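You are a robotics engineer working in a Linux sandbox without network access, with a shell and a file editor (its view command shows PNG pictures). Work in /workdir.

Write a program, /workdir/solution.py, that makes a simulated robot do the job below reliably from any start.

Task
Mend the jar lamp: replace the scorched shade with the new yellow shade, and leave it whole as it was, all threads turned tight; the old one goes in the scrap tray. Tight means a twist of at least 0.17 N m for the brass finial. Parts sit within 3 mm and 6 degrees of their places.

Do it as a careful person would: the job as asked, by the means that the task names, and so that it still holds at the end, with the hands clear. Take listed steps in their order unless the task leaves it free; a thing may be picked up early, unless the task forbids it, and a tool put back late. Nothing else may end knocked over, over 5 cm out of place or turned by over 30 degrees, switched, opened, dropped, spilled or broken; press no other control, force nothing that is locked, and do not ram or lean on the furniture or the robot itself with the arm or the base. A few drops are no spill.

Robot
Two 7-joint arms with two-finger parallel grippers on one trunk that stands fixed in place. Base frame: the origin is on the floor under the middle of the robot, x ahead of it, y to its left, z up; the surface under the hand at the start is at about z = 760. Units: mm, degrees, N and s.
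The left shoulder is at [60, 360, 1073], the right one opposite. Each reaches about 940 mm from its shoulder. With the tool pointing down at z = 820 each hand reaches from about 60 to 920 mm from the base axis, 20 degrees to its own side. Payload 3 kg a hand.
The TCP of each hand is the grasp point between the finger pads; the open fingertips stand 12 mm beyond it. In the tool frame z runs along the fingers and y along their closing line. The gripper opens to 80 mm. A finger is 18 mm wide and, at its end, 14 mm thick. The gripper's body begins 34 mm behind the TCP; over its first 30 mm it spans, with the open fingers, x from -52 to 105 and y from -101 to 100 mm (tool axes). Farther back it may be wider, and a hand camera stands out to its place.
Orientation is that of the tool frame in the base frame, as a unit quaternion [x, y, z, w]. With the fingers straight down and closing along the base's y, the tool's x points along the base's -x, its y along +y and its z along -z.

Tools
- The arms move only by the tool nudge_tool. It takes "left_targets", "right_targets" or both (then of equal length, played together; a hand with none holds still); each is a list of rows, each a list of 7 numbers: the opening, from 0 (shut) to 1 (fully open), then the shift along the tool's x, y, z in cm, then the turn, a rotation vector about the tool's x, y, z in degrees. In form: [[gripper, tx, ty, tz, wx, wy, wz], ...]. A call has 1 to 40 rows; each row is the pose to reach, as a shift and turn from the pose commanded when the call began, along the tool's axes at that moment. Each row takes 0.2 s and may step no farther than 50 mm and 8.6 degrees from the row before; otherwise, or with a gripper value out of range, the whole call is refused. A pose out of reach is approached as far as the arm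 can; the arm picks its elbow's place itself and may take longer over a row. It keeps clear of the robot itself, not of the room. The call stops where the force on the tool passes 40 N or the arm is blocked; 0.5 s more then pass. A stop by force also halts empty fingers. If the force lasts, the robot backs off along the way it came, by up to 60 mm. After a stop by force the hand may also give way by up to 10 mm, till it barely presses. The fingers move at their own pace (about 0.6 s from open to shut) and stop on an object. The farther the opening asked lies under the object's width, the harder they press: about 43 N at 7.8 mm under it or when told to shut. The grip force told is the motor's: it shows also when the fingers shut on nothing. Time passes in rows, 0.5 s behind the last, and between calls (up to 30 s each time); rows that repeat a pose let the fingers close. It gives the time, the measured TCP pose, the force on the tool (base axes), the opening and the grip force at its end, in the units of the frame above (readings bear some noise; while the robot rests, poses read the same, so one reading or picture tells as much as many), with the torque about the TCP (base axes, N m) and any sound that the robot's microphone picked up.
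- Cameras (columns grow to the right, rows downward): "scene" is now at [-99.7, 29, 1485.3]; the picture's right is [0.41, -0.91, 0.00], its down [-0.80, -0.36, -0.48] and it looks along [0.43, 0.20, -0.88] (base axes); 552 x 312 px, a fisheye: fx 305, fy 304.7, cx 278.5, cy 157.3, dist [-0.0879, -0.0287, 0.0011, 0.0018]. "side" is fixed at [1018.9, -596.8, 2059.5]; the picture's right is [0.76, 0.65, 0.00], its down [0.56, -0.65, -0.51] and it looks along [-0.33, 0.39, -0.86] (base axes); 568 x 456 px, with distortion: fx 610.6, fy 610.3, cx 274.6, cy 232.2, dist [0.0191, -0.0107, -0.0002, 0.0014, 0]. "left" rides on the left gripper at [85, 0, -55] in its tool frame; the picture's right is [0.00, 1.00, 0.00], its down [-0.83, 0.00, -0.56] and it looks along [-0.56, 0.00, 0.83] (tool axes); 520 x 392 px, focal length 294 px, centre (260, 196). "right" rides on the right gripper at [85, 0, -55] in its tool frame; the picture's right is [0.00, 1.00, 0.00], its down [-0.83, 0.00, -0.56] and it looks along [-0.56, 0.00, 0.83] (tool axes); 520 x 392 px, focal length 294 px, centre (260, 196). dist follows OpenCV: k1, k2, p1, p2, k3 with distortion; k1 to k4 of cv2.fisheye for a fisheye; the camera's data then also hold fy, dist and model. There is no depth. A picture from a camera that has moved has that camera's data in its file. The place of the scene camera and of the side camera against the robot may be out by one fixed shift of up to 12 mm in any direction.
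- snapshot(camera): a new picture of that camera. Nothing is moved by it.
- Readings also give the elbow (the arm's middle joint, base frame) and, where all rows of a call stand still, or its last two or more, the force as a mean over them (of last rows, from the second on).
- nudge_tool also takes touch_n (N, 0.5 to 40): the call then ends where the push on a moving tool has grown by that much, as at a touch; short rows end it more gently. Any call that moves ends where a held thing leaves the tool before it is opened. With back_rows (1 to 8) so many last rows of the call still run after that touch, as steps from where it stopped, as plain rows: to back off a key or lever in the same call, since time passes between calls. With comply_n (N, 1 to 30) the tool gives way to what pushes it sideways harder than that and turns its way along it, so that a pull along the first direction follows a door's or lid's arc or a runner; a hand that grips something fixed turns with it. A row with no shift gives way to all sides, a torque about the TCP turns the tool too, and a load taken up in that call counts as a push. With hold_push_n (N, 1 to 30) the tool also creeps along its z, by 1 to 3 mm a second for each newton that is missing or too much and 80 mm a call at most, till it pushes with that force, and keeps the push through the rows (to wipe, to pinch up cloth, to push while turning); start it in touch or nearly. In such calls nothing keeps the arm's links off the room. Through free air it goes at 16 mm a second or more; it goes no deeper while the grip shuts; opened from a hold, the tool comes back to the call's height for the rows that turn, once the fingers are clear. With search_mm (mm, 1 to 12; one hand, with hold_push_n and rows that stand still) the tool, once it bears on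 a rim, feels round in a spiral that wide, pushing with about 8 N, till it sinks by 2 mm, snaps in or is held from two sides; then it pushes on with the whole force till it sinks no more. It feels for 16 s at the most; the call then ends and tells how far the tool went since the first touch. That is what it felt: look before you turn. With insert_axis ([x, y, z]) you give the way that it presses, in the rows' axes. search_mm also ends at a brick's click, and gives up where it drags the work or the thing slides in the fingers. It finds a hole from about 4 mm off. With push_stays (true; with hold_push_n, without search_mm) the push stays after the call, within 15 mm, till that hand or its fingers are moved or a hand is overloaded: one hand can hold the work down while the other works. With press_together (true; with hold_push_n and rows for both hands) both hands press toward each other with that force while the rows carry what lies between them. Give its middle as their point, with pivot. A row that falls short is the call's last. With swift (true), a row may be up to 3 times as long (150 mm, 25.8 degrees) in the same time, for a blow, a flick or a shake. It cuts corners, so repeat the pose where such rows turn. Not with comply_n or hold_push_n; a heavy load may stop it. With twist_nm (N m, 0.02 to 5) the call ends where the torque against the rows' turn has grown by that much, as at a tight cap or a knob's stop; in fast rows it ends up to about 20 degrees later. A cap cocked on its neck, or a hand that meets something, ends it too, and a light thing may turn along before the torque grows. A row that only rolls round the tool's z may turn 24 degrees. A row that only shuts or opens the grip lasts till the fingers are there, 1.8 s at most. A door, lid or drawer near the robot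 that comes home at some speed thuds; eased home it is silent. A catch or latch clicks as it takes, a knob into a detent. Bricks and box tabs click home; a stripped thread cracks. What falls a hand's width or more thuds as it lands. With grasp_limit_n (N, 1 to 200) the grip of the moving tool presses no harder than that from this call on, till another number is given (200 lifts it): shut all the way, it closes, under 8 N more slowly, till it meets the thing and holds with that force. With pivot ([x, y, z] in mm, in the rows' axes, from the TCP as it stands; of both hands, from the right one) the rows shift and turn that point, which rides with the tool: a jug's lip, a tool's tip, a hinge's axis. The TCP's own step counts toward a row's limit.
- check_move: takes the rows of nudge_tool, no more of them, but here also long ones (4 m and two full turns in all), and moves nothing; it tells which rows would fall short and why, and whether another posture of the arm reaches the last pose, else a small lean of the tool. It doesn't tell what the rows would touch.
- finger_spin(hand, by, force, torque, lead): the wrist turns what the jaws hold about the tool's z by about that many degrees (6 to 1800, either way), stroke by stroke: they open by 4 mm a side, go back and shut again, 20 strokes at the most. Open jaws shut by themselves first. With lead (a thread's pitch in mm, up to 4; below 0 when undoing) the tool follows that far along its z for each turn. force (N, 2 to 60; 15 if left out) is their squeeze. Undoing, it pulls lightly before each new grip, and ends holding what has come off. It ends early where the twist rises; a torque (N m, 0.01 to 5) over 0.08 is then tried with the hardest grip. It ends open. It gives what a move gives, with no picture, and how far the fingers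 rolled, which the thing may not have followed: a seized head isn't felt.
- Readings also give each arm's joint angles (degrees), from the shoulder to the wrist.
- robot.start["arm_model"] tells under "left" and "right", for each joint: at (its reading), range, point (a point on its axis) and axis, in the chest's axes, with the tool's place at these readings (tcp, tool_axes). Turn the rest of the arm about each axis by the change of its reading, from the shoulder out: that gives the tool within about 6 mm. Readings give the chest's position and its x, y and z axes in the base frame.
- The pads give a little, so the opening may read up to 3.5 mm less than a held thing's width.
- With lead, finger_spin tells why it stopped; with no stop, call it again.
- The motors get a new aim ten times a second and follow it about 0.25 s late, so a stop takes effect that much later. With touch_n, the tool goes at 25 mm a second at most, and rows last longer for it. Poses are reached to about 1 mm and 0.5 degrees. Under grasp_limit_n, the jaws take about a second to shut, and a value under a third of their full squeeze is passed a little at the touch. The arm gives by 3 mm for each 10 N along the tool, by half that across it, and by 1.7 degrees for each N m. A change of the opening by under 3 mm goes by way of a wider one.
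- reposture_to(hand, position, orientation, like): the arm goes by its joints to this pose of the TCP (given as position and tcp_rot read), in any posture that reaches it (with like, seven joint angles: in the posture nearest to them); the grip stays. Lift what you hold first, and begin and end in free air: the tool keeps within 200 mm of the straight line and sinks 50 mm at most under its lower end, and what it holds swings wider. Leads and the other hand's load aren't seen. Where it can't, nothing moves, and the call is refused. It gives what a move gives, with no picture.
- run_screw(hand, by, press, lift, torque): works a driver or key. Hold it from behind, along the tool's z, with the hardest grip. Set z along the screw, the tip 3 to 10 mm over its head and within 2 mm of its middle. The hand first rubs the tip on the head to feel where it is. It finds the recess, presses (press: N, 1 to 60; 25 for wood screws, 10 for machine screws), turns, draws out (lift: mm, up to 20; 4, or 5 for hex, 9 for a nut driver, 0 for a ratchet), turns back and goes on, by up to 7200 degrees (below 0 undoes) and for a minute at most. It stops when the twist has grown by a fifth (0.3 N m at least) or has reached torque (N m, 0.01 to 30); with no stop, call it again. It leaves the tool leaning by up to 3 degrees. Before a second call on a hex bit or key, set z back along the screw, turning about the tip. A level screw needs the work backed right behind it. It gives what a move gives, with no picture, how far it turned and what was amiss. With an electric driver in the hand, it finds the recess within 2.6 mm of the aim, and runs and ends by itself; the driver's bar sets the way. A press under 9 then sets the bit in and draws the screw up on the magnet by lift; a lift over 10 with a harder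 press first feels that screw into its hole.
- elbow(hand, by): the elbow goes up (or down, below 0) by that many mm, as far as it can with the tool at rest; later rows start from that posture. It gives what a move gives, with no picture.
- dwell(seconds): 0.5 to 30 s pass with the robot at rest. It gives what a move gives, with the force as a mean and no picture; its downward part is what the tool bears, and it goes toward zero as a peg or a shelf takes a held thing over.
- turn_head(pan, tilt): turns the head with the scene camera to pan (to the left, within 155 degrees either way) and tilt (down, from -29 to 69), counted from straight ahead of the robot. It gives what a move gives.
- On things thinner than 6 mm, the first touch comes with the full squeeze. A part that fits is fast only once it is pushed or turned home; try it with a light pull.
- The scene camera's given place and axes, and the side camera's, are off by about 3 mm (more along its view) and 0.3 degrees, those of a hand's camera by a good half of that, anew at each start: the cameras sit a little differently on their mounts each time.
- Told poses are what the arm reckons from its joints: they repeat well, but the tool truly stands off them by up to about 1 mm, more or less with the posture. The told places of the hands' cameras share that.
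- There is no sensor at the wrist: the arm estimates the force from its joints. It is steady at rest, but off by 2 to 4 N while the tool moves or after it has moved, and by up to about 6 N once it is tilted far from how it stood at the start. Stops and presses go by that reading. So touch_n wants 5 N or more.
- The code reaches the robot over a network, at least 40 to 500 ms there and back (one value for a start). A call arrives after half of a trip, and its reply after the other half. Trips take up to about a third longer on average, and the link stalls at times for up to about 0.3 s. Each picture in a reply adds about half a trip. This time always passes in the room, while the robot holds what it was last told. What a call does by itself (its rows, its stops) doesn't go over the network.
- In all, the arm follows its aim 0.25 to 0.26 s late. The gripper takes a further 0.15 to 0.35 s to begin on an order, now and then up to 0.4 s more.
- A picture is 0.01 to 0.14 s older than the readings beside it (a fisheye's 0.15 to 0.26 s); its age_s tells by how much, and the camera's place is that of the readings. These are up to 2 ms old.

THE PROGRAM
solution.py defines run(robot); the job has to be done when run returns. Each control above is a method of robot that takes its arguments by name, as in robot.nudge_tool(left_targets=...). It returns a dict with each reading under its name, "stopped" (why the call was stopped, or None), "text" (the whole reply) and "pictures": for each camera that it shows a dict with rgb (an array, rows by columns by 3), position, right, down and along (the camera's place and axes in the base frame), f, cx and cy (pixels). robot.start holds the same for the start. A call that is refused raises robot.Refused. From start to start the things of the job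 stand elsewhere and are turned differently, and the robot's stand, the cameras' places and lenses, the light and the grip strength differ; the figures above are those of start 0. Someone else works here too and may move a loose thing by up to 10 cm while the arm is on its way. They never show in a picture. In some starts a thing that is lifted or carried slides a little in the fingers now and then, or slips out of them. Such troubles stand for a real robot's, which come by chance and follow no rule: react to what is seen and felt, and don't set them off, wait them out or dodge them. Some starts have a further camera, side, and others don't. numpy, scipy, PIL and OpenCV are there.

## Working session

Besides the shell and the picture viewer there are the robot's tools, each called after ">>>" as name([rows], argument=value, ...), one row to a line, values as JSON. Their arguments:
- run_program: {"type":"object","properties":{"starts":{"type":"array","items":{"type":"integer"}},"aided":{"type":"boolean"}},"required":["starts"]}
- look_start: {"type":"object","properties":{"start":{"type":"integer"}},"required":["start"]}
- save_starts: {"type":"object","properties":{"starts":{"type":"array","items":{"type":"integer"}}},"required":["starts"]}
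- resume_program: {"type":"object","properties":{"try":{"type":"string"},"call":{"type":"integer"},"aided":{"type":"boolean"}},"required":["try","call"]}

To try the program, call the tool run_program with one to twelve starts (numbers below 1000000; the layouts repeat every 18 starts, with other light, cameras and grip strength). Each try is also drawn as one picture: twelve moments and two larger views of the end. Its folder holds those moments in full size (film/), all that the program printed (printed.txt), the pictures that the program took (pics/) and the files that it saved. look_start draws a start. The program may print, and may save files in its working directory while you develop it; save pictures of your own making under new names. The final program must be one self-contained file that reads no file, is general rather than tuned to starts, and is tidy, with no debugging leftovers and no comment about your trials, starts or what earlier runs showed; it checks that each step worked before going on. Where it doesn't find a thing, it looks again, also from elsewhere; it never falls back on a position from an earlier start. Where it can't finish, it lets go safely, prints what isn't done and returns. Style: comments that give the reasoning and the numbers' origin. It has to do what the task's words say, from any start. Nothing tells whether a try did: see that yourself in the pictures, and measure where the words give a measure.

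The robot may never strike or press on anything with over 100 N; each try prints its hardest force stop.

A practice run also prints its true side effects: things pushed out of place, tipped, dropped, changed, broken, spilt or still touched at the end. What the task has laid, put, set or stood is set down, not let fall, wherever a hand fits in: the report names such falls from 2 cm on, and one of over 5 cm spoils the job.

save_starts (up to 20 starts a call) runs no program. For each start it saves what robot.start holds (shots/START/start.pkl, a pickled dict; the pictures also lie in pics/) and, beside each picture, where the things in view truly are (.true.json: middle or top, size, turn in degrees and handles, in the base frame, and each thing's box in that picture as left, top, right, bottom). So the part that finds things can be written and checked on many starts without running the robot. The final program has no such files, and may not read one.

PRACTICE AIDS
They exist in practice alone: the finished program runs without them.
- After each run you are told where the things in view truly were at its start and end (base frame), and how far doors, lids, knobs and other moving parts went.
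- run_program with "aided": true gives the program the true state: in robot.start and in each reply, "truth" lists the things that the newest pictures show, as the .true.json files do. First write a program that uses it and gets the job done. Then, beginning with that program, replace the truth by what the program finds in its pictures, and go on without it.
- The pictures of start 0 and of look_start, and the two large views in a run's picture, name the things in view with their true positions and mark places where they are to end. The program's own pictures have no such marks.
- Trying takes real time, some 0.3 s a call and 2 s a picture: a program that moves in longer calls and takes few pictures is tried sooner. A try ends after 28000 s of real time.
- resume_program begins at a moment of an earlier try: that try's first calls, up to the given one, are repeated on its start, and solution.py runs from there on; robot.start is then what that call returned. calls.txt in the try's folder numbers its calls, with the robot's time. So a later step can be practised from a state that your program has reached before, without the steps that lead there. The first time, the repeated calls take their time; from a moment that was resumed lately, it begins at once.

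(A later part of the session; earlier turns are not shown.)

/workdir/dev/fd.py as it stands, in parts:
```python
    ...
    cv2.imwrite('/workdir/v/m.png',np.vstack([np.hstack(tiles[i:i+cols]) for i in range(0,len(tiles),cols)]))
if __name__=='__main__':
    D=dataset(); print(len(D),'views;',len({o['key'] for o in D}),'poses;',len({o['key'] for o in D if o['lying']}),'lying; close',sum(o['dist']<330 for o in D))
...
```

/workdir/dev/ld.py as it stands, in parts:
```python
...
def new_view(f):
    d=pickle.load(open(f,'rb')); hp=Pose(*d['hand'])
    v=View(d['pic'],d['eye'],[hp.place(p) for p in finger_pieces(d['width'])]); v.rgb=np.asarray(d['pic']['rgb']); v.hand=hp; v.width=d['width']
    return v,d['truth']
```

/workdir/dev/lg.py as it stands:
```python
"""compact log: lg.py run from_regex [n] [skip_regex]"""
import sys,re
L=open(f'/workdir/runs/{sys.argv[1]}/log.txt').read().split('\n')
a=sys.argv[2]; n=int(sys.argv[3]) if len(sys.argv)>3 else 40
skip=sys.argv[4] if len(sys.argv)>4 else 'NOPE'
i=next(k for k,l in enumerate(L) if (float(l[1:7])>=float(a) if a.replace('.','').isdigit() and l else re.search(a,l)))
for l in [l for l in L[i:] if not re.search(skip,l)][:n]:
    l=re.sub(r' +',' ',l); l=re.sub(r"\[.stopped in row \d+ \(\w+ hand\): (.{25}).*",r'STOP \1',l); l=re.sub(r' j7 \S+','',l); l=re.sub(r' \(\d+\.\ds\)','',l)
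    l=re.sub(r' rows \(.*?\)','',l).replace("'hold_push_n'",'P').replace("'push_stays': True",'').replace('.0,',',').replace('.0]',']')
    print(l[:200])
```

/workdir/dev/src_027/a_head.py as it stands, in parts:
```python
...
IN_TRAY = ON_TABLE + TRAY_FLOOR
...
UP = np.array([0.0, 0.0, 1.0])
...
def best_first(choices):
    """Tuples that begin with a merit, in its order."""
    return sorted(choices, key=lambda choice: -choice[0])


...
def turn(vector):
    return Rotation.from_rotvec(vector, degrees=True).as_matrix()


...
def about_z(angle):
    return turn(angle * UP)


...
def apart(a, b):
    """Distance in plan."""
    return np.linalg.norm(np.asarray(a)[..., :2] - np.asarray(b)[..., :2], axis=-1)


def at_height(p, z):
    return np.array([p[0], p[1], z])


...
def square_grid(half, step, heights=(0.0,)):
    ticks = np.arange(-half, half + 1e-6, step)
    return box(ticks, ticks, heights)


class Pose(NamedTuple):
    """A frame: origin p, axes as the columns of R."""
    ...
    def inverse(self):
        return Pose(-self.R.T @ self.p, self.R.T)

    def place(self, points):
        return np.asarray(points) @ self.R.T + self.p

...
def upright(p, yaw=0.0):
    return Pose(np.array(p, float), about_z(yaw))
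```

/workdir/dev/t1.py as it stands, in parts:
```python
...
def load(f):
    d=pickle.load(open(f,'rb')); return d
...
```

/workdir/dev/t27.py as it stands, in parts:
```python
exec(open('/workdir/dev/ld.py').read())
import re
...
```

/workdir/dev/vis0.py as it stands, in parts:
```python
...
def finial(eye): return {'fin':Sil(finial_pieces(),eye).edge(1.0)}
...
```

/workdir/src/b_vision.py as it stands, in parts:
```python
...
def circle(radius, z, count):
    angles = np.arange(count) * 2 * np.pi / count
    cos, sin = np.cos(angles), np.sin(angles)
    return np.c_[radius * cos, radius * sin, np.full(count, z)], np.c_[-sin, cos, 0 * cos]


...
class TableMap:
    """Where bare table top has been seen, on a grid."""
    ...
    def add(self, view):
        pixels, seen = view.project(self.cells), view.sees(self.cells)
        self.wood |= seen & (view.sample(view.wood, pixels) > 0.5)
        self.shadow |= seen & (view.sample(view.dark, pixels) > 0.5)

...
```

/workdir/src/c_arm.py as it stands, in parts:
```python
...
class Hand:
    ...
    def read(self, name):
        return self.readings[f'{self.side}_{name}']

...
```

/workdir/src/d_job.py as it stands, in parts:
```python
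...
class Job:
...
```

```bash
cd /workdir && python3 dev/lg.py 028_start313 317.5 160 '>> (see_held|look_for|free|inspect_fin|spot)'
```

```text
[ 317.7] #213 snapshot right view 33
[ 317.7] settle_shade 0.89 (585.8,-64.1,935.6) yaw -53.5 tilt 0.1
[ 317.7] find_finial_on_stud None
[ 317.7] >> bring_finial right
[ 317.7] >> fetch_finial right
[ 317.7] >> pick_finial
[ 319] #214 r 1 -> (585.6,-64.3,1014.3) yaw 66.6 tilt 0.5 F (0.3,1.5,-0.5) Tz 0.0 w 23.5 0.0 
[ 320.9] #215 r 6 -> (757.3,-168.9,1015.6) yaw 46.4 tilt 0.3 F (-0.5,0.6,-0.5) Tz -0.18 w 23.5 0.0 
[ 322] #216 r 2 -> (756.8,-169.7,958.7) yaw 46.5 tilt 0.1 F (-0.6,0.6,2.0) Tz -0.07 w 23.5 0.0 
[ 323.2] #218 snapshot right view 34
[ 323.2] find_finial 0.80 (775.2,-151,760.0) yaw -0.6 tilt 0.0 | 0.48 (769.3,-165.4,772.0) yaw -24.6 tilt 90.0 | 0.46 (785.3,-122.6,772.0) yaw -52.8 tilt 90.0
[ 327] #219 r 1 -> (756.9,-170,958.6) yaw 46.4 tilt 0.1 F (-0.8,0,0.9) Tz -0.04 w 39.7 0.0 
[ 328.5] #220 r 3 -> (756.1,-169.3,1014.7) yaw 46.5 tilt 0.1 F (-0.7,1.8,0.0) Tz -0.01 w 39.7 0.1 
[ 329.4] #221 r 1 -> (775.3,-152.2,1016.3) yaw 43.6 tilt 0.3 F (-1.6,1.5,0.4) Tz -0.01 w 39.7 0.0 
[ 331.1] #222 r 5 -> (775.8,-150.8,820.4) yaw 43.7 tilt 0.4 F (-0.8,0.8,1.3) Tz -0.07 w 39.7 0.0 
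[ 332.3] #224 snapshot right view 35
[ 332.3] settle_finial 0.75 (775.4,-150.7,760.0) yaw 1.2 tilt 0.0
[ 333.6] #225 r 1 -> (774.9,-150.4,815.1) yaw 43.7 tilt 0.2 F (0.5,0.4,0.5) Tz 0.0 w 39.7 0.1 
[ 335.7] #226 r 7 {'touch_n': 6.0} -> (775.8,-150.6,784.7) yaw 43.7 tilt 0.3 F (-0.5,2.5,1.8) Tz -0.08 w 39.7 0.1 
[ 336.9] #227 r 1 -> (776.2,-150,785.1) yaw 43.7 tilt 0.2 F (-1.3,1.2,1.1) Tz -0.03 w 23.8 44.8 
[ 338.4] #228 r 4 -> (775.9,-150.4,821.1) yaw 43.7 tilt 0.2 F (0.3,1.4,-1.4) Tz 0.06 w 23.8 45.4 
[ 338.4] >> set_finial_on_stud right
[ 340.8] #229 r 8 -> (776.1,-151.4,992.6) yaw 43.7 tilt 0.1 F (0.1,0.5,0.3) Tz -0.03 w 0.0 34.7 STOP the held thing left the t
[ 340.8] !! set_finial_on_stud Setback the finial has left the fingers
[ 340.8] !! bring_finial Setback the finial has left the fingers
[ 340.8] !! fasten_finial Setback the finial has left the fingers
[ 340.8] >> put_down
[ 342.1] #230 r 1 -> (775.6,-151.3,992.1) yaw 43.7 tilt 0.1 F (0.2,1,0.2) Tz -0.02 w 22.0 0.1 
[ 343.2] #231 r 2 -> (775.5,-151.2,1015.3) yaw 43.7 tilt 0.1 F (-0.7,1,-1.7) Tz -0.11 w 22.0 0.1 
[ 343.2] >> fasten_finial
[ 343.2] >> fit_new_shade
[ 343.2] >> inspect right yellow shade
[ 345.1] #232 r 6 -> (586.4,-64.4,1014.0) yaw 43.4 tilt 0.3 F (-0.5,1.5,-0.8) Tz 0.02 w 22.0 0.1 
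[ 346] #233 r 1 -> (585.3,-63.7,996.6) yaw 44.0 tilt 0.3 F (-0.6,1.7,0.0) Tz -0.02 w 22.0 0.0 
[ 347.2] #235 snapshot right view 36
[ 347.2] settle_shade 0.85 (585.5,-64,935.2) yaw -53.4 tilt 0.1
[ 347.2] find_finial_on_stud None
[ 347.2] >> bring_finial right
[ 347.2] >> fetch_finial right
[ 347.2] >> pick_finial
[ 348.6] #236 r 1 -> (585.5,-64.1,1014.2) yaw 44.0 tilt 0.5 F (0,2.1,-0.4) Tz 0.15 w 22.0 0.0 
[ 350.2] #237 r 5 -> (751.8,-165.9,1016.8) yaw 31.1 tilt 0.3 F (-0.2,2.8,0.7) Tz -0.15 w 22.0 0.0 
[ 351.3] #238 r 2 -> (751.4,-166.7,957.6) yaw 31.1 tilt 0.3 F (-0.8,2.6,1.0) Tz -0.05 w 22.0 0.1 
[ 352.6] #240 snapshot right view 37
[ 352.6] find_finial 0.66 (780.2,-164.1,760.0) yaw 0.3 tilt 0.0 | 0.55 (780.3,-171.8,760.0) yaw -1.9 tilt 0.0 | 0.54 (786.8,-146.7,772.0) yaw 90.0 tilt 90.0
[ 355.9] #241 r 1 -> (751.6,-166.7,958.0) yaw 31.1 tilt 0.3 F (-0.2,2.5,-0.1) Tz -0.07 w 40.0 0.0 
[ 357.2] #242 r 3 -> (751.5,-166.7,1014.9) yaw 31.1 tilt 0.2 F (-1.3,1.1,-1.2) Tz 0.03 w 40.0 0.1 
[ 358.4] #243 r 2 -> (780.5,-163.6,1015.7) yaw 23.9 tilt 0.1 F (0.5,-0.4,1.0) Tz 0.03 w 40.0 0.1 
[ 360.1] #244 r 5 -> (780.4,-164.5,820.2) yaw 23.4 tilt 0.2 F (-0.9,1.7,1.3) Tz -0.05 w 40.0 0.0 
[ 361.3] #246 snapshot right view 38
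[ 361.3] settle_finial 0.38 (783.3,-162.9,760.0) yaw 0.8 tilt 0.0
[ 362.5] #247 r 1 -> (783,-163.1,814.9) yaw 23.3 tilt 0.3 F (-0.8,0.4,1.2) Tz -0.03 w 40.0 0.1 
[ 364.4] #248 r 6 {'touch_n': 6.0} -> (783.5,-161.9,785.5) yaw 23.8 tilt 0.1 F (-1.3,0.2,0.2) Tz 0.07 w 40.0 0.0 
[ 365.9] #249 r 1 -> (783.6,-162.3,785.6) yaw 23.7 tilt 0.1 F (-0.4,0.9,0.7) Tz 0.1 w 23.8 44.8 
[ 367.4] #250 r 4 -> (782.9,-163.2,820.7) yaw 23.7 tilt 0.0 F (-1.2,2,-1.5) Tz -0.08 w 23.8 44.9 
[ 367.4] >> set_finial_on_stud right
[ 369.7] #251 r 8 -> (783,-162.9,1015.4) yaw 23.7 tilt 0.1 F (-1,2.3,-1.0) Tz 0.12 w 23.8 45.1 
[ 374.8] #252 r 22 -> (609.3,-76.6,1015.2) yaw -173.1 tilt 0.2 F (0.2,-0.5,0.5) Tz -0.04 w 23.8 44.9 
[ 376.1] #253 r 3 -> (585.3,-65.5,1015.6) yaw -150.5 tilt 0.4 F (0.9,1,-0.1) Tz 0.1 w 23.8 44.6 
[ 377] #254 r 1 -> (585,-64,996.9) yaw -150.5 tilt 0.3 F (0,0.4,0.8) Tz 0.06 w 23.8 44.4 
[ 378.2] #256 snapshot right view 39
[ 378.2] find_finial_in_hand (585.4,-63.9,975.3) yaw -173.3 tilt 0.2
[ 378.2] held (-0.5,-0.4,-21.7) yaw -22.8 tilt 0.2
[ 378.2] settle_shade 0.79 (585.7,-64.3,934.7) yaw -53.1 tilt 0.0
[ 379.9] #257 r 3 -> (584.9,-64.8,964.5) yaw -150.6 tilt 0.3 F (0.3,1.3,0.9) Tz 0.04 w 23.8 45.1 
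[ 381.3] #258 r 8 {'touch_n': 6.0} -> (585.3,-65,964.2) yaw -150.6 tilt 0.3 F (0.6,2.2,1.2) Tz 0.13 w 23.8 44.8 STOP the force on the tool cha
[ 382.6] #259 r 8 {'touch_n': 6.0} -> (585.3,-64.9,964.2) yaw -150.6 tilt 0.3 F (0.2,1.5,1.6) Tz 0.07 w 23.8 45.1 STOP the force on the tool cha
[ 383.8] #261 snapshot right view 40
[ 383.8] find_finial_on_stud None
[ 385.1] #262 r 1 -> (585,-65.4,967.8) yaw -150.6 tilt 0.3 F (-0.9,1.2,0.2) Tz -0.05 w 23.8 45.0 
[ 386] #263 r 1 -> (587.2,-64.1,965.2) yaw -150.6 tilt 0.3 F (-1.2,1.4,1.3) Tz -0.11 w 23.8 44.8 
[ 386.9] #264 r 1 -> (586.6,-65,965.1) yaw -150.6 tilt 0.3 F (-0.5,1.7,1.0) Tz -0.11 w 23.8 44.7 
[ 388] #265 r 8 {'touch_n': 6.0} -> (586.9,-64.8,964.3) yaw -150.6 tilt 0.3 F (-0.3,1.5,2.2) Tz -0.09 w 23.8 45.4 STOP the force on the tool cha
[ 389.3] #266 r 8 {'touch_n': 6.0} -> (587,-64.8,964.3) yaw -150.6 tilt 0.3 F (0.2,1.3,2.4) Tz -0.1 w 23.8 45.3 STOP the force on the tool cha
[ 390.5] #268 snapshot right view 41
[ 390.5] find_finial_on_stud None
[ 391.8] #269 r 1 -> (586.7,-65.1,967.7) yaw -151.0 tilt 0.3 F (-0.7,0.8,-0.9) Tz -0.16 w 23.8 44.9 
[ 392.6] #270 r 1 -> (585,-64.1,965.6) yaw -150.5 tilt 0.2 F (-0.6,0.6,0.7) Tz -0.14 w 23.8 45.3 
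[ 393.5] #271 r 1 -> (585.3,-63.1,964.1) yaw -150.5 tilt 0.2 F (-0.9,0.9,1.3) Tz -0.12 w 23.8 44.8 
[ 394.4] #272 r 1 -> (584,-63.2,964.4) yaw -150.8 tilt 0.3 F (-0.7,2.6,-0.7) Tz -0.05 w 23.8 44.7 
[ 395.7] #273 r 8 {'touch_n': 6.0} -> (584,-63.2,963.9) yaw -150.8 tilt 0.4 F (-1,2.7,0.9) Tz -0.06 w 23.8 44.9 STOP the force on the tool cha
[ 397] #274 r 8 {'touch_n': 6.0} -> (584.1,-63.2,963.9) yaw -150.8 tilt 0.4 F (-1.1,1.9,1.7) Tz -0.11 w 23.8 45.0 STOP the force on the tool cha
[ 398.2] #276 snapshot right view 42
[ 398.2] find_finial_on_stud None
[ 399.4] #277 r 1 -> (583.7,-64.3,967.6) yaw -150.8 tilt 0.4 F (-0.8,2,-0.3) Tz -0.07 w 23.8 44.7 
[ 400.4] #278 r 1 -> (585.3,-65.9,965.1) yaw -150.5 tilt 0.5 F (-1.5,2.4,0.3) Tz 0.01 w 23.8 44.7 
[ 401.6] #279 r 8 {'touch_n': 6.0} -> (585.7,-65.8,964.2) yaw -150.5 tilt 0.1 F (-0.9,1.8,0.6) Tz -0.08 w 23.8 44.8 STOP the force on the tool cha
[ 402.9] #280 r 8 {'touch_n': 6.0} -> (585.5,-65.6,964.2) yaw -150.5 tilt 0.1 F (-0.9,2.5,1.5) Tz -0.1 w 23.8 44.7 STOP the force on the tool cha
[ 404.1] #282 snapshot right view 43
[ 404.1] find_finial_on_stud None
[ 405.4] #283 r 1 -> (585.5,-66,968.0) yaw -150.5 tilt 0.1 F (-0.8,1.1,-0.9) Tz -0.01 w 23.8 45.3 
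[ 406.2] #284 r 1 -> (583.7,-64.9,964.9) yaw -150.9 tilt 0.4 F (-0.3,1.3,-0.2) Tz 0.0 w 23.8 44.6 
[ 407.5] #285 r 8 {'touch_n': 6.0} -> (583.6,-65,963.9) yaw -150.9 tilt 0.4 F (-1,1.2,0.1) Tz -0.02 w 23.8 44.4 STOP the force on the tool cha
[ 408.9] #286 r 8 {'touch_n': 6.0} -> (583.5,-65,963.8) yaw -150.9 tilt 0.4 F (-0.7,1.4,0.2) Tz -0.06 w 23.8 45.2 STOP the force on the tool cha
[ 410] #288 snapshot right view 44
[ 410] find_finial_on_stud None
[ 411.3] #289 r 1 -> (583.5,-64.9,967.4) yaw -150.9 tilt 0.4 F (0.1,1.8,-2.0) Tz -0.1 w 23.8 45.3 
[ 412.1] #290 r 1 -> (586,-65.5,964.9) yaw -150.3 tilt 0.1 F (-0.2,0.7,0.2) Tz -0.03 w 23.8 44.9 
[ 413.3] #291 r 8 {'touch_n': 6.0} -> (586.4,-65.9,964.1) yaw -150.5 tilt 0.1 F (0.1,0.3,0.9) Tz 0.02 w 23.8 45.2 STOP the force on the tool cha
[ 414.6] #292 r 8 {'touch_n': 6.0} -> (586.5,-65.8,964.1) yaw -150.5 tilt 0.1 F (0.1,0.1,1.1) Tz 0.04 w 23.8 45.4 STOP the force on the tool cha
[ 415.9] #294 snapshot right view 45
[ 415.9] find_finial_on_stud None
[ 417.1] #295 r 1 -> (586.6,-65.7,968.1) yaw -150.5 tilt 0.1 F (0,1.5,-1.8) Tz 0.03 w 23.8 45.3 
[ 417.9] #296 r 1 -> (585.8,-63.6,964.7) yaw -150.5 tilt 0.1 F (0.3,0.8,-0.4) Tz -0.02 w 23.8 44.7 
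[ 419.1] #297 r 8 {'touch_n': 6.0} -> (585.9,-63.5,964.4) yaw -150.5 tilt 0.1 F (0.1,1.5,-0.1) Tz -0.05 w 23.8 45.2 STOP the force on the tool cha
[ 420.4] #298 r 8 {'touch_n': 6.0} -> (586.1,-63.6,964.4) yaw -150.8 tilt 0.3 F (0.3,2,0.7) Tz -0.05 w 23.8 44.8 STOP the force on the tool cha
[ 421.6] #300 snapshot right view 46
[ 421.6] find_finial_on_stud (584.8,-63.5,931.0) yaw -53.1 tilt 0.0
[ 421.6] >> screw_down right
[ 421.6] >> grip_head right 
[ 423.1] #301 r 1 -> (585.9,-63.3,964.4) yaw -150.8 tilt 0.2 F (-0.5,1.8,0.2) Tz -0.04 w 39.7 0.1 ['heard: thud']
[ 424] #302 r 1 -> (586,-63.5,985.7) yaw -150.9 tilt 0.2 F (-0.2,2.6,0.1) Tz 0.06 w 39.7 0.1 
[ 424.9] #303 r 1 -> (584.4,-63.7,986.3) yaw -150.3 tilt 0.2 F (0.5,2.1,0.3) Tz 0.03 w 39.7 0.1 
[ 424.9] >> watch_lamp right
[ 426.1] #305 snapshot right view 47
[ 426.1] settle_shade 0.79 (585.2,-65.6,934.8) yaw -54.0 tilt 0.0
[ 426.1] find_finial_on_stud None
[ 426.1] !! watch_lamp Setback the lamp is not as it was a moment ago
[ 426.1] !! grip_head Setback the lamp is not as it was a moment ago
[ 426.1] !! screw_down Setback the lamp is not as it was a moment ago
[ 426.1] !! fasten_finial Setback the lamp is not as it was a moment ago
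[ 426.1] >> put_down
[ 427.6] #306 r 2 -> (585.2,-63.8,1014.7) yaw -150.5 tilt 0.1 F (-0.5,0.3,-1.4) Tz -0.06 w 39.7 0.1 
[ 427.6] >> fasten_finial
[ 427.6] >> fit_new_shade
[ 427.6] >> inspect right yellow shade
[ 432.7] #307 r 22 -> (585,-64.8,997.8) yaw 50.7 tilt 0.2 F (-0.3,0.4,-0.1) Tz -0.09 w 39.7 0.1 
[ 434] #308 r 3 -> (584.9,-65.6,993.7) yaw 29.4 tilt 0.2 F (-0.4,0.9,0.7) Tz -0.13 w 39.7 0.1 
[ 435.2] #310 snapshot right view 48
[ 435.2] settle_shade 0.85 (585.1,-64.8,935.2) yaw -54.1 tilt 0.3
[ 435.2] find_finial_on_stud None
[ 435.2] >> bring_finial right
[ 435.2] >> fetch_finial right
[ 435.2] >> pick_finial
[ 436.5] #311 r 1 -> (584.4,-65.9,1014.8) yaw 29.5 tilt 0.3 F (-1.1,2.2,-0.8) Tz -0.13 w 39.7 0.1 
[ 438.2] #312 r 5 -> (557.6,-63.3,1015.4) yaw -0.8 tilt 0.2 F (1.2,1.1,0.3) Tz 0.03 w 39.7 0.0 
[ 439.3] #313 r 2 -> (558.3,-63.3,959.1) yaw -0.1 tilt 0.3 F (-0.5,2.6,1.5) Tz -0.03 w 39.7 0.0 
[ 440.5] #315 snapshot right view 49
[ 440.5] find_finial 0.83 (528,-206.6,772.0) yaw 33.8 tilt 90.0 | 0.82 (528.1,-206.7,772.0) yaw 25.9 tilt 90.0 | 0.56 (534.7,-213.9,772.0) yaw 50.6 tilt 90.0
[ 443.7] #316 r 3 -> (558.2,-63.6,1015.2) yaw -0.1 tilt 0.2 F (-0.2,2.5,-1.3) Tz -0.1 w 39.7 0.0 
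[ 446.5] #317 r 10 -> (519.2,-180.8,1014.7) yaw -71.8 tilt 0.0 F (0.2,1.6,0.3) Tz 0.08 w 39.7 0.0 
[ 447.6] #318 r 2 -> (519.2,-179.1,958.5) yaw -71.9 tilt 0.0 F (-1.7,1.8,0.4) Tz -0.07 w 39.7 0.1 
[ 448.7] #320 snapshot right view 50
[ 448.7] find_finial 0.78 (528.4,-206.6,772.0) yaw 32.4 tilt 90.0 | 0.62 (529,-207.7,772.0) yaw 25.6 tilt 90.0 | 0.55 (525.7,-203.1,772.0) yaw -158.2 tilt 90.0
[ 448.7] !! pick_finial Hidden the finial lies where the fingers cannot get at it
[ 448.7] !! fetch_finial Hidden the finial lies where the fingers cannot get at it
[ 448.7] !! bring_finial Hidden the finial lies where the fingers cannot get at it
[ 448.7] !! fasten_finial Hidden the finial lies where the fingers cannot get at it
[ 448.7] >> put_down
[ 452.6] #321 r 4 -> (519.5,-179.6,1015.7) yaw -71.9 tilt 0.1 F (-1,2.6,-0.8) Tz -0.11 w 39.7 0.0 
[ 452.6] >> fasten_finial
[ 452.6] >> fit_new_shade
[ 452.6] >> inspect right yellow shade
[ 456.1] #322 r 14 -> (585.3,-65.3,1013.8) yaw 29.3 tilt 0.4 F (-0.6,1.2,2.0) Tz -0.01 w 39.7 0.1 
[ 457.2] #323 r 1 -> (585.6,-65,994.9) yaw 29.1 tilt 0.3 F (-0.5,1.8,1.3) Tz -0.04 w 39.7 0.1 
[ 458.4] #325 snapshot right view 51
[ 458.4] settle_shade 0.86 (585.2,-64.8,935.3) yaw -54.1 tilt 0.3
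[ 458.4] find_finial_on_stud None
[ 458.4] >> bring_finial right
[ 458.4] >> fetch_finial right
```

```bash
cd /workdir && cat dev/vw.py && python3 dev/vw.py 028_start313 3 1.0 37 38 39 40 46 50
```

```text
"""montage of views: vw.py run cols scale n n n"""
import sys,pickle,numpy as np,cv2
run,cols,sc=sys.argv[1],int(sys.argv[2]),float(sys.argv[3])
ims=[]
for n in sys.argv[4:]:
    d=pickle.load(open(f'/workdir/runs/{run}/view_{int(n):03d}.pkl','rb'))
    im=cv2.resize(np.asarray(d['pic']['rgb'])[:,:,::-1].copy(),None,fx=sc,fy=sc,interpolation=cv2.INTER_CUBIC)
    cv2.putText(im,str(n),(5,20),0,0.7,(255,0,255),2); ims.append(im)
while len(ims)%cols: ims.append(0*ims[0])
cv2.imwrite('/workdir/v/m.png',np.vstack([np.hstack(ims[i:i+cols]) for i in range(0,len(ims),cols)]))
```

View /workdir/v/m.png

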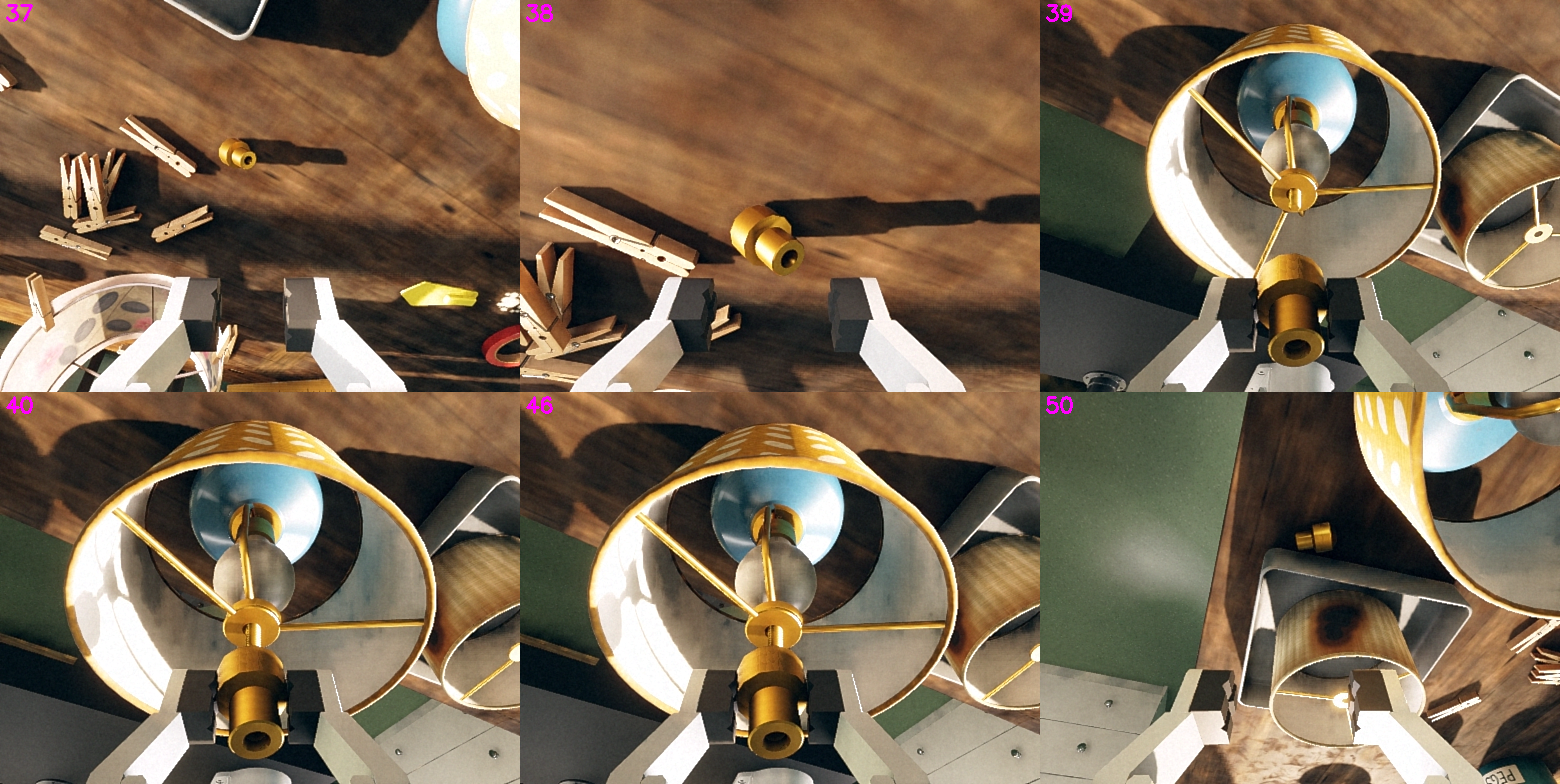

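```bash
cd /workdir && python3 dev/lg.py 028_start316 390.4 160 '>> (see_held|look_for|free|inspect|spot|bring|fetch|fit_new|fasten)|!! (fetch|bring|fasten)|settle_shade|on_stud None' | head -100
```

```text
[ 390.4] #266 snapshot left view 45
[ 390.4] >> pick_finial
[ 391.6] #267 l 1 -> (756,15.6,1015.6) yaw -154.8 tilt 0.4 F (0.1,0.8,-1.1) Tz 0.02 w 23.7 0.2 
[ 394.1] #268 l 5 -> (607,144.3,1013.6) yaw -143.8 tilt 0.3 F (0.6,0.9,-1.0) Tz -0.05 w 23.7 0.1 
[ 396] #269 l 2 -> (606.1,146.2,959.4) yaw -143.4 tilt 0.1 F (1.2,0,-0.4) Tz -0.11 w 23.7 0.1 
[ 397.1] #271 snapshot left view 46
[ 397.1] find_finial 0.79 (584.8,128.7,760.0) yaw 1.6 tilt 0.0 | 0.50 (599.4,133.5,772.0) yaw -158.7 tilt 90.0 | 0.48 (600.8,126.6,772.0) yaw 57.6 tilt 90.0
[ 400.4] #272 l 1 -> (605.2,146.5,959.3) yaw -143.4 tilt 0.1 F (1.4,0.7,-1.1) Tz -0.19 w 39.6 0.1 
[ 401.6] #273 l 3 -> (605.9,146.9,1014.8) yaw -143.4 tilt 0.1 F (1,-0.3,-2.5) Tz -0.19 w 39.6 0.0 
[ 402.6] #274 l 1 -> (583.9,129,1015.4) yaw -149.7 tilt 0.1 F (1.2,1.6,-1.5) Tz -0.15 w 39.6 0.1 
[ 404.4] #275 l 5 -> (585.8,128.2,820.8) yaw -149.6 tilt 0.2 F (1,1.1,-1.3) Tz -0.25 w 39.6 0.0 
[ 405.6] #277 snapshot left view 47
[ 405.6] settle_finial 0.78 (584.5,128.5,760.0) yaw -0.6 tilt 0.0
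[ 406.7] #278 l 1 -> (584.2,128.6,814.9) yaw -149.6 tilt 0.1 F (0.8,1.3,0.0) Tz -0.16 w 39.6 0.2 
[ 408.6] #279 l 6 {'touch_n': 6.0} -> (584.6,128.5,785.3) yaw -149.5 tilt 0.5 F (0.1,1.3,-1.5) Tz -0.2 w 39.6 0.0 
[ 409.8] #280 l 1 -> (584.7,128.6,785.0) yaw -149.5 tilt 0.5 F (0.3,1.9,-0.8) Tz -0.25 w 23.9 38.1 
[ 411.3] #281 l 4 -> (584.6,128.2,821.2) yaw -149.5 tilt 0.5 F (0,1.6,-1.5) Tz -0.19 w 0.0 29.4 
[ 411.3] !! pick_finial Setback the finial has left the fingers
[ 411.3] >> put_down
[ 412.7] #282 l 1 -> (584.6,128.2,821.1) yaw -149.5 tilt 0.5 F (0,1.6,-1.0) Tz -0.27 w 22.1 0.0 
[ 416] #283 l 13 -> (584,127.9,1014.8) yaw -149.5 tilt 0.4 F (2.5,0.2,-0.8) Tz -0.13 w 22.1 0.0 
[ 417.9] #284 l 6 -> (757.1,16.2,1015.8) yaw -149.5 tilt 0.2 F (0.4,0.7,-2.6) Tz -0.09 w 22.1 0.0 
[ 418.7] #285 l 1 -> (756.3,15.2,994.0) yaw -149.5 tilt 0.2 F (-0.4,1.3,-0.8) Tz -0.12 w 22.1 0.2 
[ 419.9] #287 snapshot left view 48
[ 419.9] >> pick_finial
[ 421] #288 l 1 -> (756.5,14.8,1014.2) yaw -149.5 tilt 0.2 F (1,0,-2.4) Tz -0.21 w 22.1 0.1 
[ 422.8] #289 l 5 -> (605.3,144.2,1014.6) yaw -143.6 tilt 0.4 F (1.1,1.7,-1.0) Tz -0.1 w 22.1 0.1 
[ 423.8] #290 l 2 -> (607.1,143.4,959.9) yaw -144.1 tilt 0.2 F (1.2,0.6,-0.1) Tz -0.09 w 22.1 0.1 
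[ 425] #292 snapshot left view 49
[ 425] find_finial 0.79 (582.9,131.9,760.0) yaw 0.9 tilt 0.0 | 0.49 (594.6,141.6,772.0) yaw 162.3 tilt 90.0 | 0.48 (589.6,146.5,772.0) yaw -143.8 tilt 90.0
[ 428.2] #293 l 1 -> (606.9,143.6,959.4) yaw -144.1 tilt 0.2 F (2,1.1,-0.9) Tz -0.02 w 40.0 0.1 
[ 429.7] #294 l 3 -> (606.7,144,1015.9) yaw -144.0 tilt 0.2 F (0.3,1.1,0.0) Tz 0.03 w 40.0 0.1 
[ 430.7] #295 l 1 -> (583.1,132.3,1015.3) yaw -141.6 tilt 0.5 F (2,2.7,0.0) Tz -0.21 w 40.0 0.2 
[ 432.3] #296 l 5 -> (583.8,132.1,820.6) yaw -142.1 tilt 0.0 F (0.2,-1.5,-0.6) Tz -0.06 w 40.0 0.1 
[ 433.5] #298 snapshot left view 50
[ 433.5] settle_finial 0.76 (582.3,131.6,760.0) yaw 2.8 tilt 0.0
[ 434.6] #299 l 1 -> (582,131.3,815.7) yaw -141.6 tilt 0.1 F (1.5,1.2,1.4) Tz -0.09 w 40.0 0.2 
[ 435.5] #300 l 1 -> (582,131.2,814.2) yaw -141.5 tilt 0.1 F (1.5,0.1,1.1) Tz -0.15 w 40.0 0.0 
[ 436.3] #301 l 1 -> (582.4,132.5,815.5) yaw -142.0 tilt 0.1 F (1.2,0.3,1.1) Tz -0.12 w 40.0 0.2 
[ 438.4] #302 l 7 {'touch_n': 6.0} -> (582.2,130.9,785.4) yaw -141.7 tilt 0.4 F (0,1.8,-0.3) Tz -0.21 w 40.0 0.0 
[ 439.7] #303 l 1 -> (582.2,131,784.7) yaw -141.7 tilt 0.4 F (-0.2,2.1,0.0) Tz -0.18 w 23.9 37.6 
[ 441.2] #304 l 4 -> (582.9,131.3,821.1) yaw -141.7 tilt 0.4 F (2,1.8,-1.8) Tz -0.09 w 0.0 30.0 
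[ 441.2] !! pick_finial Setback the finial has left the fingers
[ 441.2] >> put_down
[ 442.4] #305 l 1 -> (582,131.4,820.8) yaw -141.7 tilt 0.4 F (2.1,0.6,-0.7) Tz -0.1 w 22.1 0.0 
[ 445.7] #306 l 13 -> (581.7,131.5,1014.4) yaw -141.7 tilt 0.4 F (0.6,1.7,-2.0) Tz -0.13 w 22.1 0.0 
[ 447.8] #307 l 6 -> (756.4,15.8,1016.1) yaw -141.5 tilt 0.1 F (-0.1,0.3,-1.3) Tz -0.17 w 22.1 0.1 
[ 448.8] #308 l 1 -> (756.1,15.1,994.4) yaw -142.1 tilt 0.1 F (0.2,1.6,-2.7) Tz -0.24 w 22.1 0.1 
[ 450] #310 snapshot left view 51
[ 450] >> pick_finial
[ 451.2] #311 l 1 -> (756.4,14.7,1015.1) yaw -142.1 tilt 0.3 F (0.1,0.5,-1.6) Tz -0.13 w 22.1 0.0 
[ 453.1] #312 l 6 -> (604.3,147.9,1014.9) yaw -143.2 tilt 0.4 F (1.3,0.5,-1.1) Tz -0.09 w 22.1 0.1 
[ 454.1] #313 l 2 -> (604.8,147,960.1) yaw -143.9 tilt 0.3 F (1.3,0.1,-2.1) Tz 0.04 w 22.1 0.1 
[ 455.3] #315 snapshot left view 52
[ 455.3] find_finial 0.77 (583.8,131.5,760.0) yaw 2.3 tilt 0.0 | 0.49 (592.3,144.5,772.0) yaw 6.4 tilt 90.0 | 0.47 (594.9,141.8,772.0) yaw 35.2 tilt 90.0
[ 458.6] #316 l 1 -> (604.8,147.5,959.9) yaw -143.9 tilt 0.3 F (1.6,0.3,-2.4) Tz -0.22 w 40.0 0.0 
[ 459.9] #317 l 3 -> (604.9,148.4,1014.2) yaw -143.9 tilt 0.4 F (2.5,1.1,-2.6) Tz -0.01 w 40.0 0.0 
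[ 460.8] #318 l 1 -> (584.1,131.4,1015.0) yaw -139.8 tilt 0.2 F (0.8,0.8,-1.0) Tz -0.15 w 40.0 0.1 
[ 462.4] #319 l 5 -> (583.7,131.4,821.1) yaw -139.7 tilt 0.3 F (0.8,0.6,-0.9) Tz -0.2 w 40.0 0.0 
[ 463.6] #321 snapshot left view 53
[ 463.6] settle_finial 0.75 (583.3,131.1,760.0) yaw 5.3 tilt 0.0
[ 464.7] #322 l 1 -> (583.2,130.6,815.4) yaw -139.8 tilt 0.3 F (0.8,2.5,-1.3) Tz -0.02 w 40.0 0.1 
[ 466.8] #323 l 7 {'touch_n': 6.0} -> (583.3,131.9,785.3) yaw -139.4 tilt 0.3 F (0.1,1.2,-1.3) Tz -0.21 w 40.0 0.1 
[ 468] #324 l 1 -> (583.1,131.7,785.1) yaw -139.4 tilt 0.5 F (0.1,1.6,-0.8) Tz -0.17 w 23.7 37.3 
[ 469.5] #325 l 4 -> (583.1,131.8,820.7) yaw -139.4 tilt 0.5 F (1.1,0.2,-1.1) Tz -0.13 w 0.0 29.5 
[ 469.5] !! pick_finial Setback the finial has left the fingers
[ 469.5] >> put_down
[ 470.7] #326 l 1 -> (583.2,131.7,820.8) yaw -139.4 tilt 0.5 F (1.3,0.4,-0.7) Tz -0.17 w 22.1 0.1 
[ 474] #327 l 13 -> (583.7,132,1015.2) yaw -139.4 tilt 0.5 F (-0.3,0.6,-1.0) Tz -0.28 w 22.1 0.1 
[ 475.9] #328 l 6 -> (756.2,17.1,1014.3) yaw -139.3 tilt 0.4 F (0.6,1.2,0.6) Tz -0.05 w 22.1 0.0 
[ 476.9] #329 l 1 -> (755.7,15.4,996.0) yaw -139.3 tilt 0.2 F (1.1,1.3,-0.2) Tz -0.19 w 22.1 0.0 
[ 478] #331 snapshot left view 54
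[ 478] >> pick_finial
[ 479.4] #332 l 1 -> (756.1,16.2,1013.8) yaw -139.7 tilt 0.1 F (-0.5,0.9,-1.7) Tz -0.16 w 22.1 0.1 
[ 482] #333 l 6 -> (600.9,150.5,1015.6) yaw -128.5 tilt 0.3 F (0.4,1.2,-1.5) Tz -0.05 w 22.1 0.1 
[ 483.8] #334 l 2 -> (599.2,154.2,959.2) yaw -128.6 tilt 0.3 F (-0.5,0.4,-1.1) Tz 0.04 w 22.1 0.0 
[ 485.1] #336 snapshot left view 55
[ 485.1] find_finial 0.73 (585.1,130.4,760.0) yaw 0.9 tilt 0.0 | 0.50 (586,146.1,772.0) yaw 132.9 tilt 90.0 | 0.50 (602,130.7,772.0) yaw 17.2 tilt 90.0
[ 488.3] #337 l 1 -> (599.1,154.2,959.0) yaw -129.0 tilt 0.3 F (0.7,1,-0.9) Tz -0.16 w 40.0 0.0 
[ 489.5] #338 l 3 -> (598.9,153.7,1015.1) yaw -129.0 tilt 0.3 F (-0.1,0.2,-0.5) Tz -0.26 w 40.0 0.2 
[ 490.4] #339 l 1 -> (585,130.4,1015.4) yaw -124.3 tilt 0.3 F (0.5,1.6,-1.3) Tz -0.2 w 40.0 0.0 
[ 492.1] #340 l 5 -> (584.6,129.5,821.7) yaw -124.8 tilt 0.2 F (1.3,0.4,-0.3) Tz -0.02 w 40.0 0.0 
[ 493.2] #342 snapshot left view 56
[ 493.2] settle_finial 0.74 (584.3,130.3,760.0) yaw -1.7 tilt 0.0
[ 494.3] #343 l 1 -> (585,130.8,815.0) yaw -124.7 tilt 0.4 F (1.1,0.9,-0.4) Tz -0.1 w 40.0 0.1 
[ 495.2] #344 l 1 -> (584.7,129.8,815.5) yaw -124.8 tilt 0.5 F (0.9,1.1,-0.6) Tz -0.1 w 40.0 0.0 
[ 496] #345 l 1 -> (583.8,130.3,815.3) yaw -124.7 tilt 0.4 F (1.3,1.5,-0.8) Tz -0.27 w 40.0 0.0 
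[ 498.1] #346 l 7 {'touch_n': 6.0} -> (584.2,130.1,784.8) yaw -124.7 tilt 0.2 F (1.4,0.8,-0.7) Tz -0.16 w 40.0 0.1 
[ 499.8] #347 l 1 -> (584.5,130.3,784.5) yaw -124.7 tilt 0.2 F (1.8,0.8,-0.9) Tz -0.09 w 23.9 37.8 
[ 501.2] #348 l 4 -> (584,130.9,820.0) yaw -124.7 tilt 0.2 F (1.4,1.9,-1.2) Tz -0.13 w 23.9 38.2 
[ 501.2] >> set_finial_on_stud left
[ 503.7] #349 l 8 -> (583.5,131.8,999.4) yaw -124.7 tilt 0.2 F (1.7,1.3,-0.2) Tz -0.22 w 0.0 29.2 ['heard: thud, thud, thud', 'stopped in row 8 (left hand): the held thing left the tool; the commanded
[ 503.7] !! set_finial_on_stud Setback the finial has left the fingers
[ 503.7] >> put_down
[ 505] #350 l 1 -> (583.4,131.3,998.8) yaw -124.7 tilt 0.2 F (0.5,0.8,-1.5) Tz -0.29 w 22.1 0.1 
[ 506.1] #351 l 2 -> (583.6,131.3,1014.7) yaw -124.7 tilt 0.2 F (0.5,0.9,-1.5) Tz -0.19 w 22.1 0.0 
[ 507.9] #352 l 6 -> (756.3,15.8,1015.9) yaw -124.6 tilt 0.1 F (2.2,1.9,-0.1) Tz 0.03 w 22.1 0.0 
[ 508.8] #353 l 1 -> (756.1,15.5,995.2) yaw -124.6 tilt 0.2 F (-0.4,0.6,0.1) Tz -0.13 w 22.1 0.0 
[ 509.9] #355 snapshot left view 57
[ 509.9] >> pick_finial
```

```bash
cd /workdir && ls dev shots | tr '\n' ' ' && grep -h 'spot (' runs/028_start3*/log.txt | head -20 && cat > dev/t33.py <<'EOF'
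exec(open('/workdir/dev/ld.py').read())
import re
ims=[]
for s in range(306,318):
    T=TableMap()
    for k in (0,1):
        v,t=new_view(f'/workdir/runs/028_start{s}/view_{k:03d}.pkl'); T.add(v)
    L=open(f'/workdir/runs/028_start{s}/log.txt').read()
    spots=[tuple(map(float,m.split(','))) for m in re.findall(r'spot \((.*?)\)',L)]
    room=T.room()
    im=np.zeros(T.wood.shape+(3,),np.uint8); im[T.shadow]=(60,60,60); im[T.wood]=(40,90,150); im[...,1]=np.maximum(im[...,1],np.clip(room*2,0,255)*(room>0))
    for p in spots: cv2.circle(im,(int((p[1]+800)/5),int((p[0]-250)/5)),2,(255,0,255),-1)
    im=cv2.resize(im[::-1,::-1],None,fx=1.55,fy=1.55,interpolation=cv2.INTER_NEAREST); cv2.putText(im,str(s),(5,20),0,0.6,(255,255,255),1); ims.append(im)
cv2.imwrite('/workdir/v/m.png',np.vstack([np.hstack(ims[i:i+3]) for i in range(0,12,3)]))
EOF
python3 dev/t33.py
```

```text
dev: e1.py e2.py e3.py e30.py e31.py e32.py e4.py e5.py e6.py e7.py e8.py ed.py fault.py fault2.py fd.pkl fd.py fd_c.pkl ld.py lg.py mont.py src_027 t1.py t10.py t11.py t12.py t13.py t14.py t15.py t16.py t17.py t18.py t2.py t20.py t21.pkl t21.py t22.py t23.py t24.py t25.py t26.py t27.py t3.py t4.py t5.py t6.py t7.py t8.py t9.py tt.py vis0.py vw.py xlib.py zoom.py  shots: 0 1 10 11 12 13 14 15 16 17 2 3 4 5 6 7 8 9 [ 188.2]     spot (560.0,160.0,760.0)
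[ 163.3]     spot (480.0,-170.0,760.0)
[ 165.4]     spot (460.0,-10.0,760.0)
[ 163.2]     spot (670.0,5.0,760.0)
[ 162.0]     spot (710.0,20.0,760.0)
[ 268.2]     spot (730.0,25.0,760.0)
[ 356.6]     spot (725.0,20.0,760.0)
[ 398.7]     spot (725.0,20.0,760.0)
[ 446.5]     spot (720.0,20.0,760.0)
[ 184.8]     spot (475.0,120.0,760.0)
[ 388.9]     spot (490.0,165.0,760.0)
[ 193.7]     spot (480.0,-125.0,760.0)
[ 185.5]     spot (775.0,-150.0,760.0)
[ 202.8]     spot (570.0,-230.0,760.0)
[ 158.3]     spot (600.0,-65.0,760.0)
[ 171.9]     spot (585.0,130.0,760.0)
[ 171.7]     spot (785.0,170.0,760.0)
```

View /workdir/v/m.png

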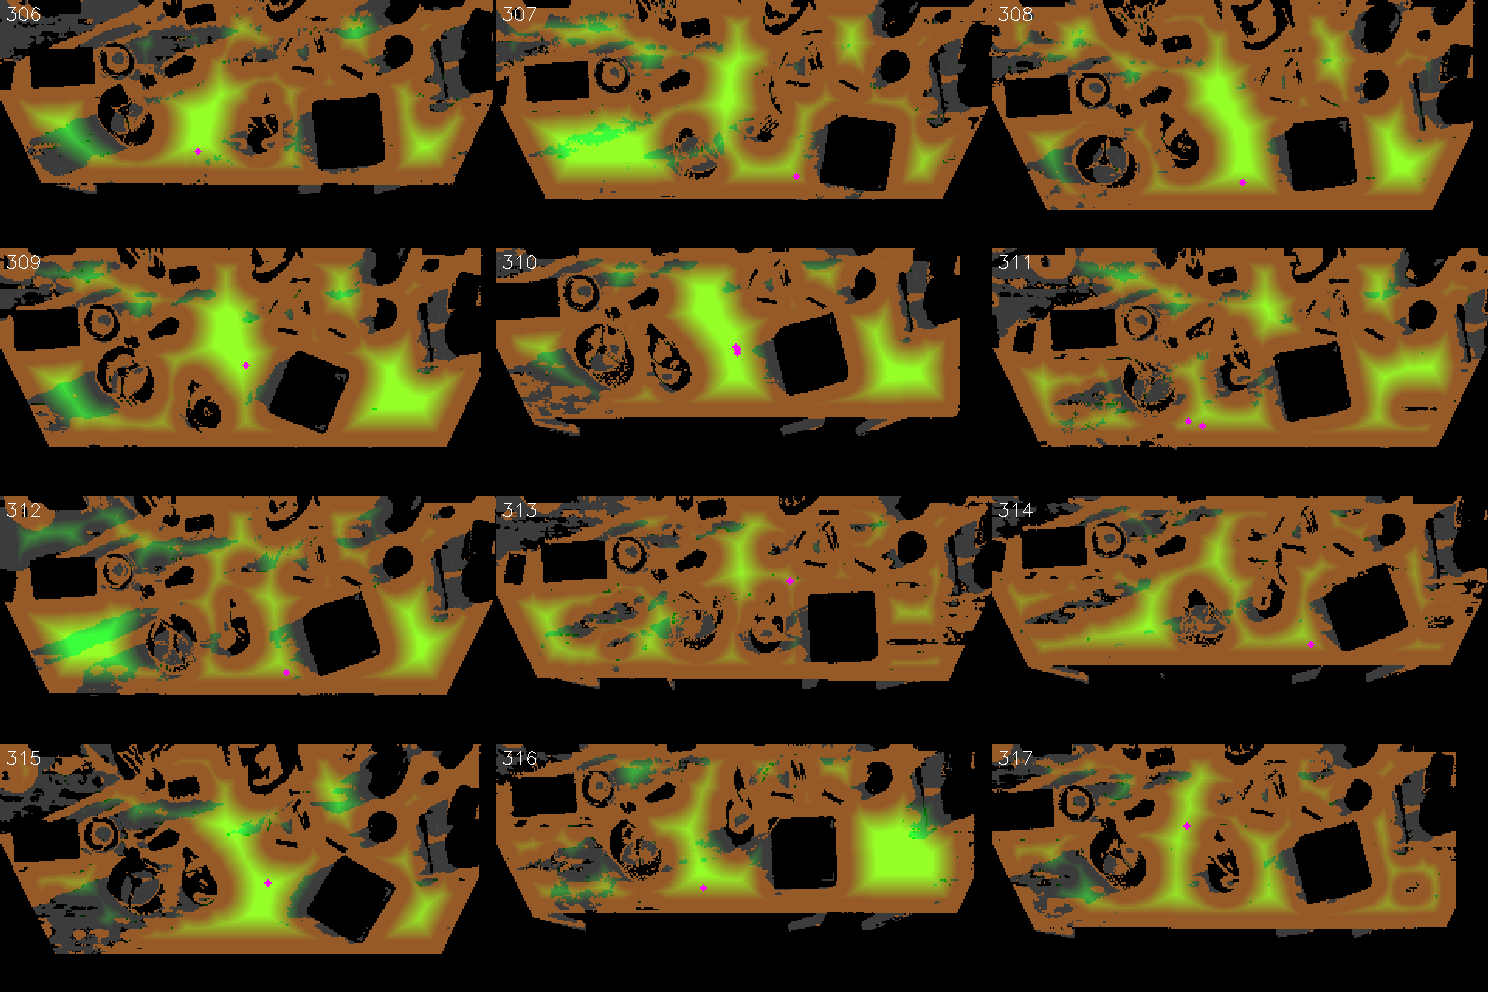

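```bash
cd /workdir && cat > dev/t34.py <<'EOF'
exec(open('/workdir/dev/ld.py').read())
import re,json
class Fake:
    class Refused(Exception): pass
    def __init__(s,start): s.start=start
def make(s):
    d=pickle.load(open(f'/workdir/runs/028_start{s}/view_001.pkl','rb'))
    job=Job(Fake(d['hands']))
    for k in (0,1):
        v,t=new_view(f'/workdir/runs/028_start{s}/view_{k:03d}.pkl'); job.table.add(v)
    L=open(f'/workdir/runs/028_start{s}/log.txt').read()
    def best(rx):
        c=[(float(e),upright([float(x) for x in p.split(',')],float(y))) for e,p,y in re.findall(r'([\d.]+) \(([^)]*)\) yaw (\S+)',' '.join(re.findall(rx,L[:L.index('>> take_finial_off')])))]
        return best_first(c)
    sh=best(r'find_shades .*')
    job.lamp=next(p for e,p in sh if p.p[2]>900); job.new.pose=next(p for e,p in sh if p.p[2]<900); job.old.pose=job.lamp
    job.tray=best(r'find_tray .*')[0][1]; job.finial.pose=job.lamp
    return job
if __name__=='__main__':
  rng=np.random.default_rng(0); ims=[]
  for s in (307,310,313,314,316,317):
    job=make(s); home=job.new.pose
    tray_shade=upright(at_height(job.tray.p,IN_TRAY)); far=upright([0,2000,850])
    im=np.zeros(job.table.wood.shape+(3,),np.uint8); im[job.table.wood|job.table.shadow]=(60,60,60)
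    im=cv2.resize(im,None,fx=3,fy=3,interpolation=cv2.INTER_NEAREST); cnt=[0]*4
    for p in square_grid(220,27.5,[772])+at_height(job.lamp.p,0):
        if apart(p,job.lamp.p)>230 or apart(p,job.lamp.p)<66 or abs(job.tray.inverse().place(p)[:2]).max()<112: continue
        ly=Pose(p,about_z(rng.uniform(0,360))@turn([0,90,0])); job.finial.pose=Pose(ly.place(-20*UP),ly.R)
        for k,(n,o) in enumerate(((job.lamp,tray_shade),(far,tray_shade),(far,far),(None,None))):
            if n is None: break
            job.new.pose,job.old.pose=n,o
            if next(chain(*map(job.finial_grips,job.hands)),None): break
        cnt[k]+=1
        cv2.circle(im,(int((p[1]+800)/5*3),int((p[0]-250)/5*3)),5,[(0,200,0),(0,220,255),(255,120,0),(0,0,255)][k],-1)
    print(s,cnt,flush=True)
    im=im[::-1,::-1][:,230:730].copy(); cv2.putText(im,str(s),(5,20),0,0.6,(255,255,255),1); ims.append(im)
  cv2.imwrite('/workdir/v/m.png',np.vstack([np.hstack(ims[i:i+3]) for i in range(0,6,3)]))
EOF
time python3 dev/t34.py
```

```text
307 [164, 27, 1, 0]
310 [182, 18, 0, 0]
313 [146, 20, 6, 1]
314 [141, 29, 1, 20]
316 [95, 18, 5, 49]
317 [183, 16, 0, 0]
real	2m8.230s
user	2m7.505s
sys	0m0.058s
```

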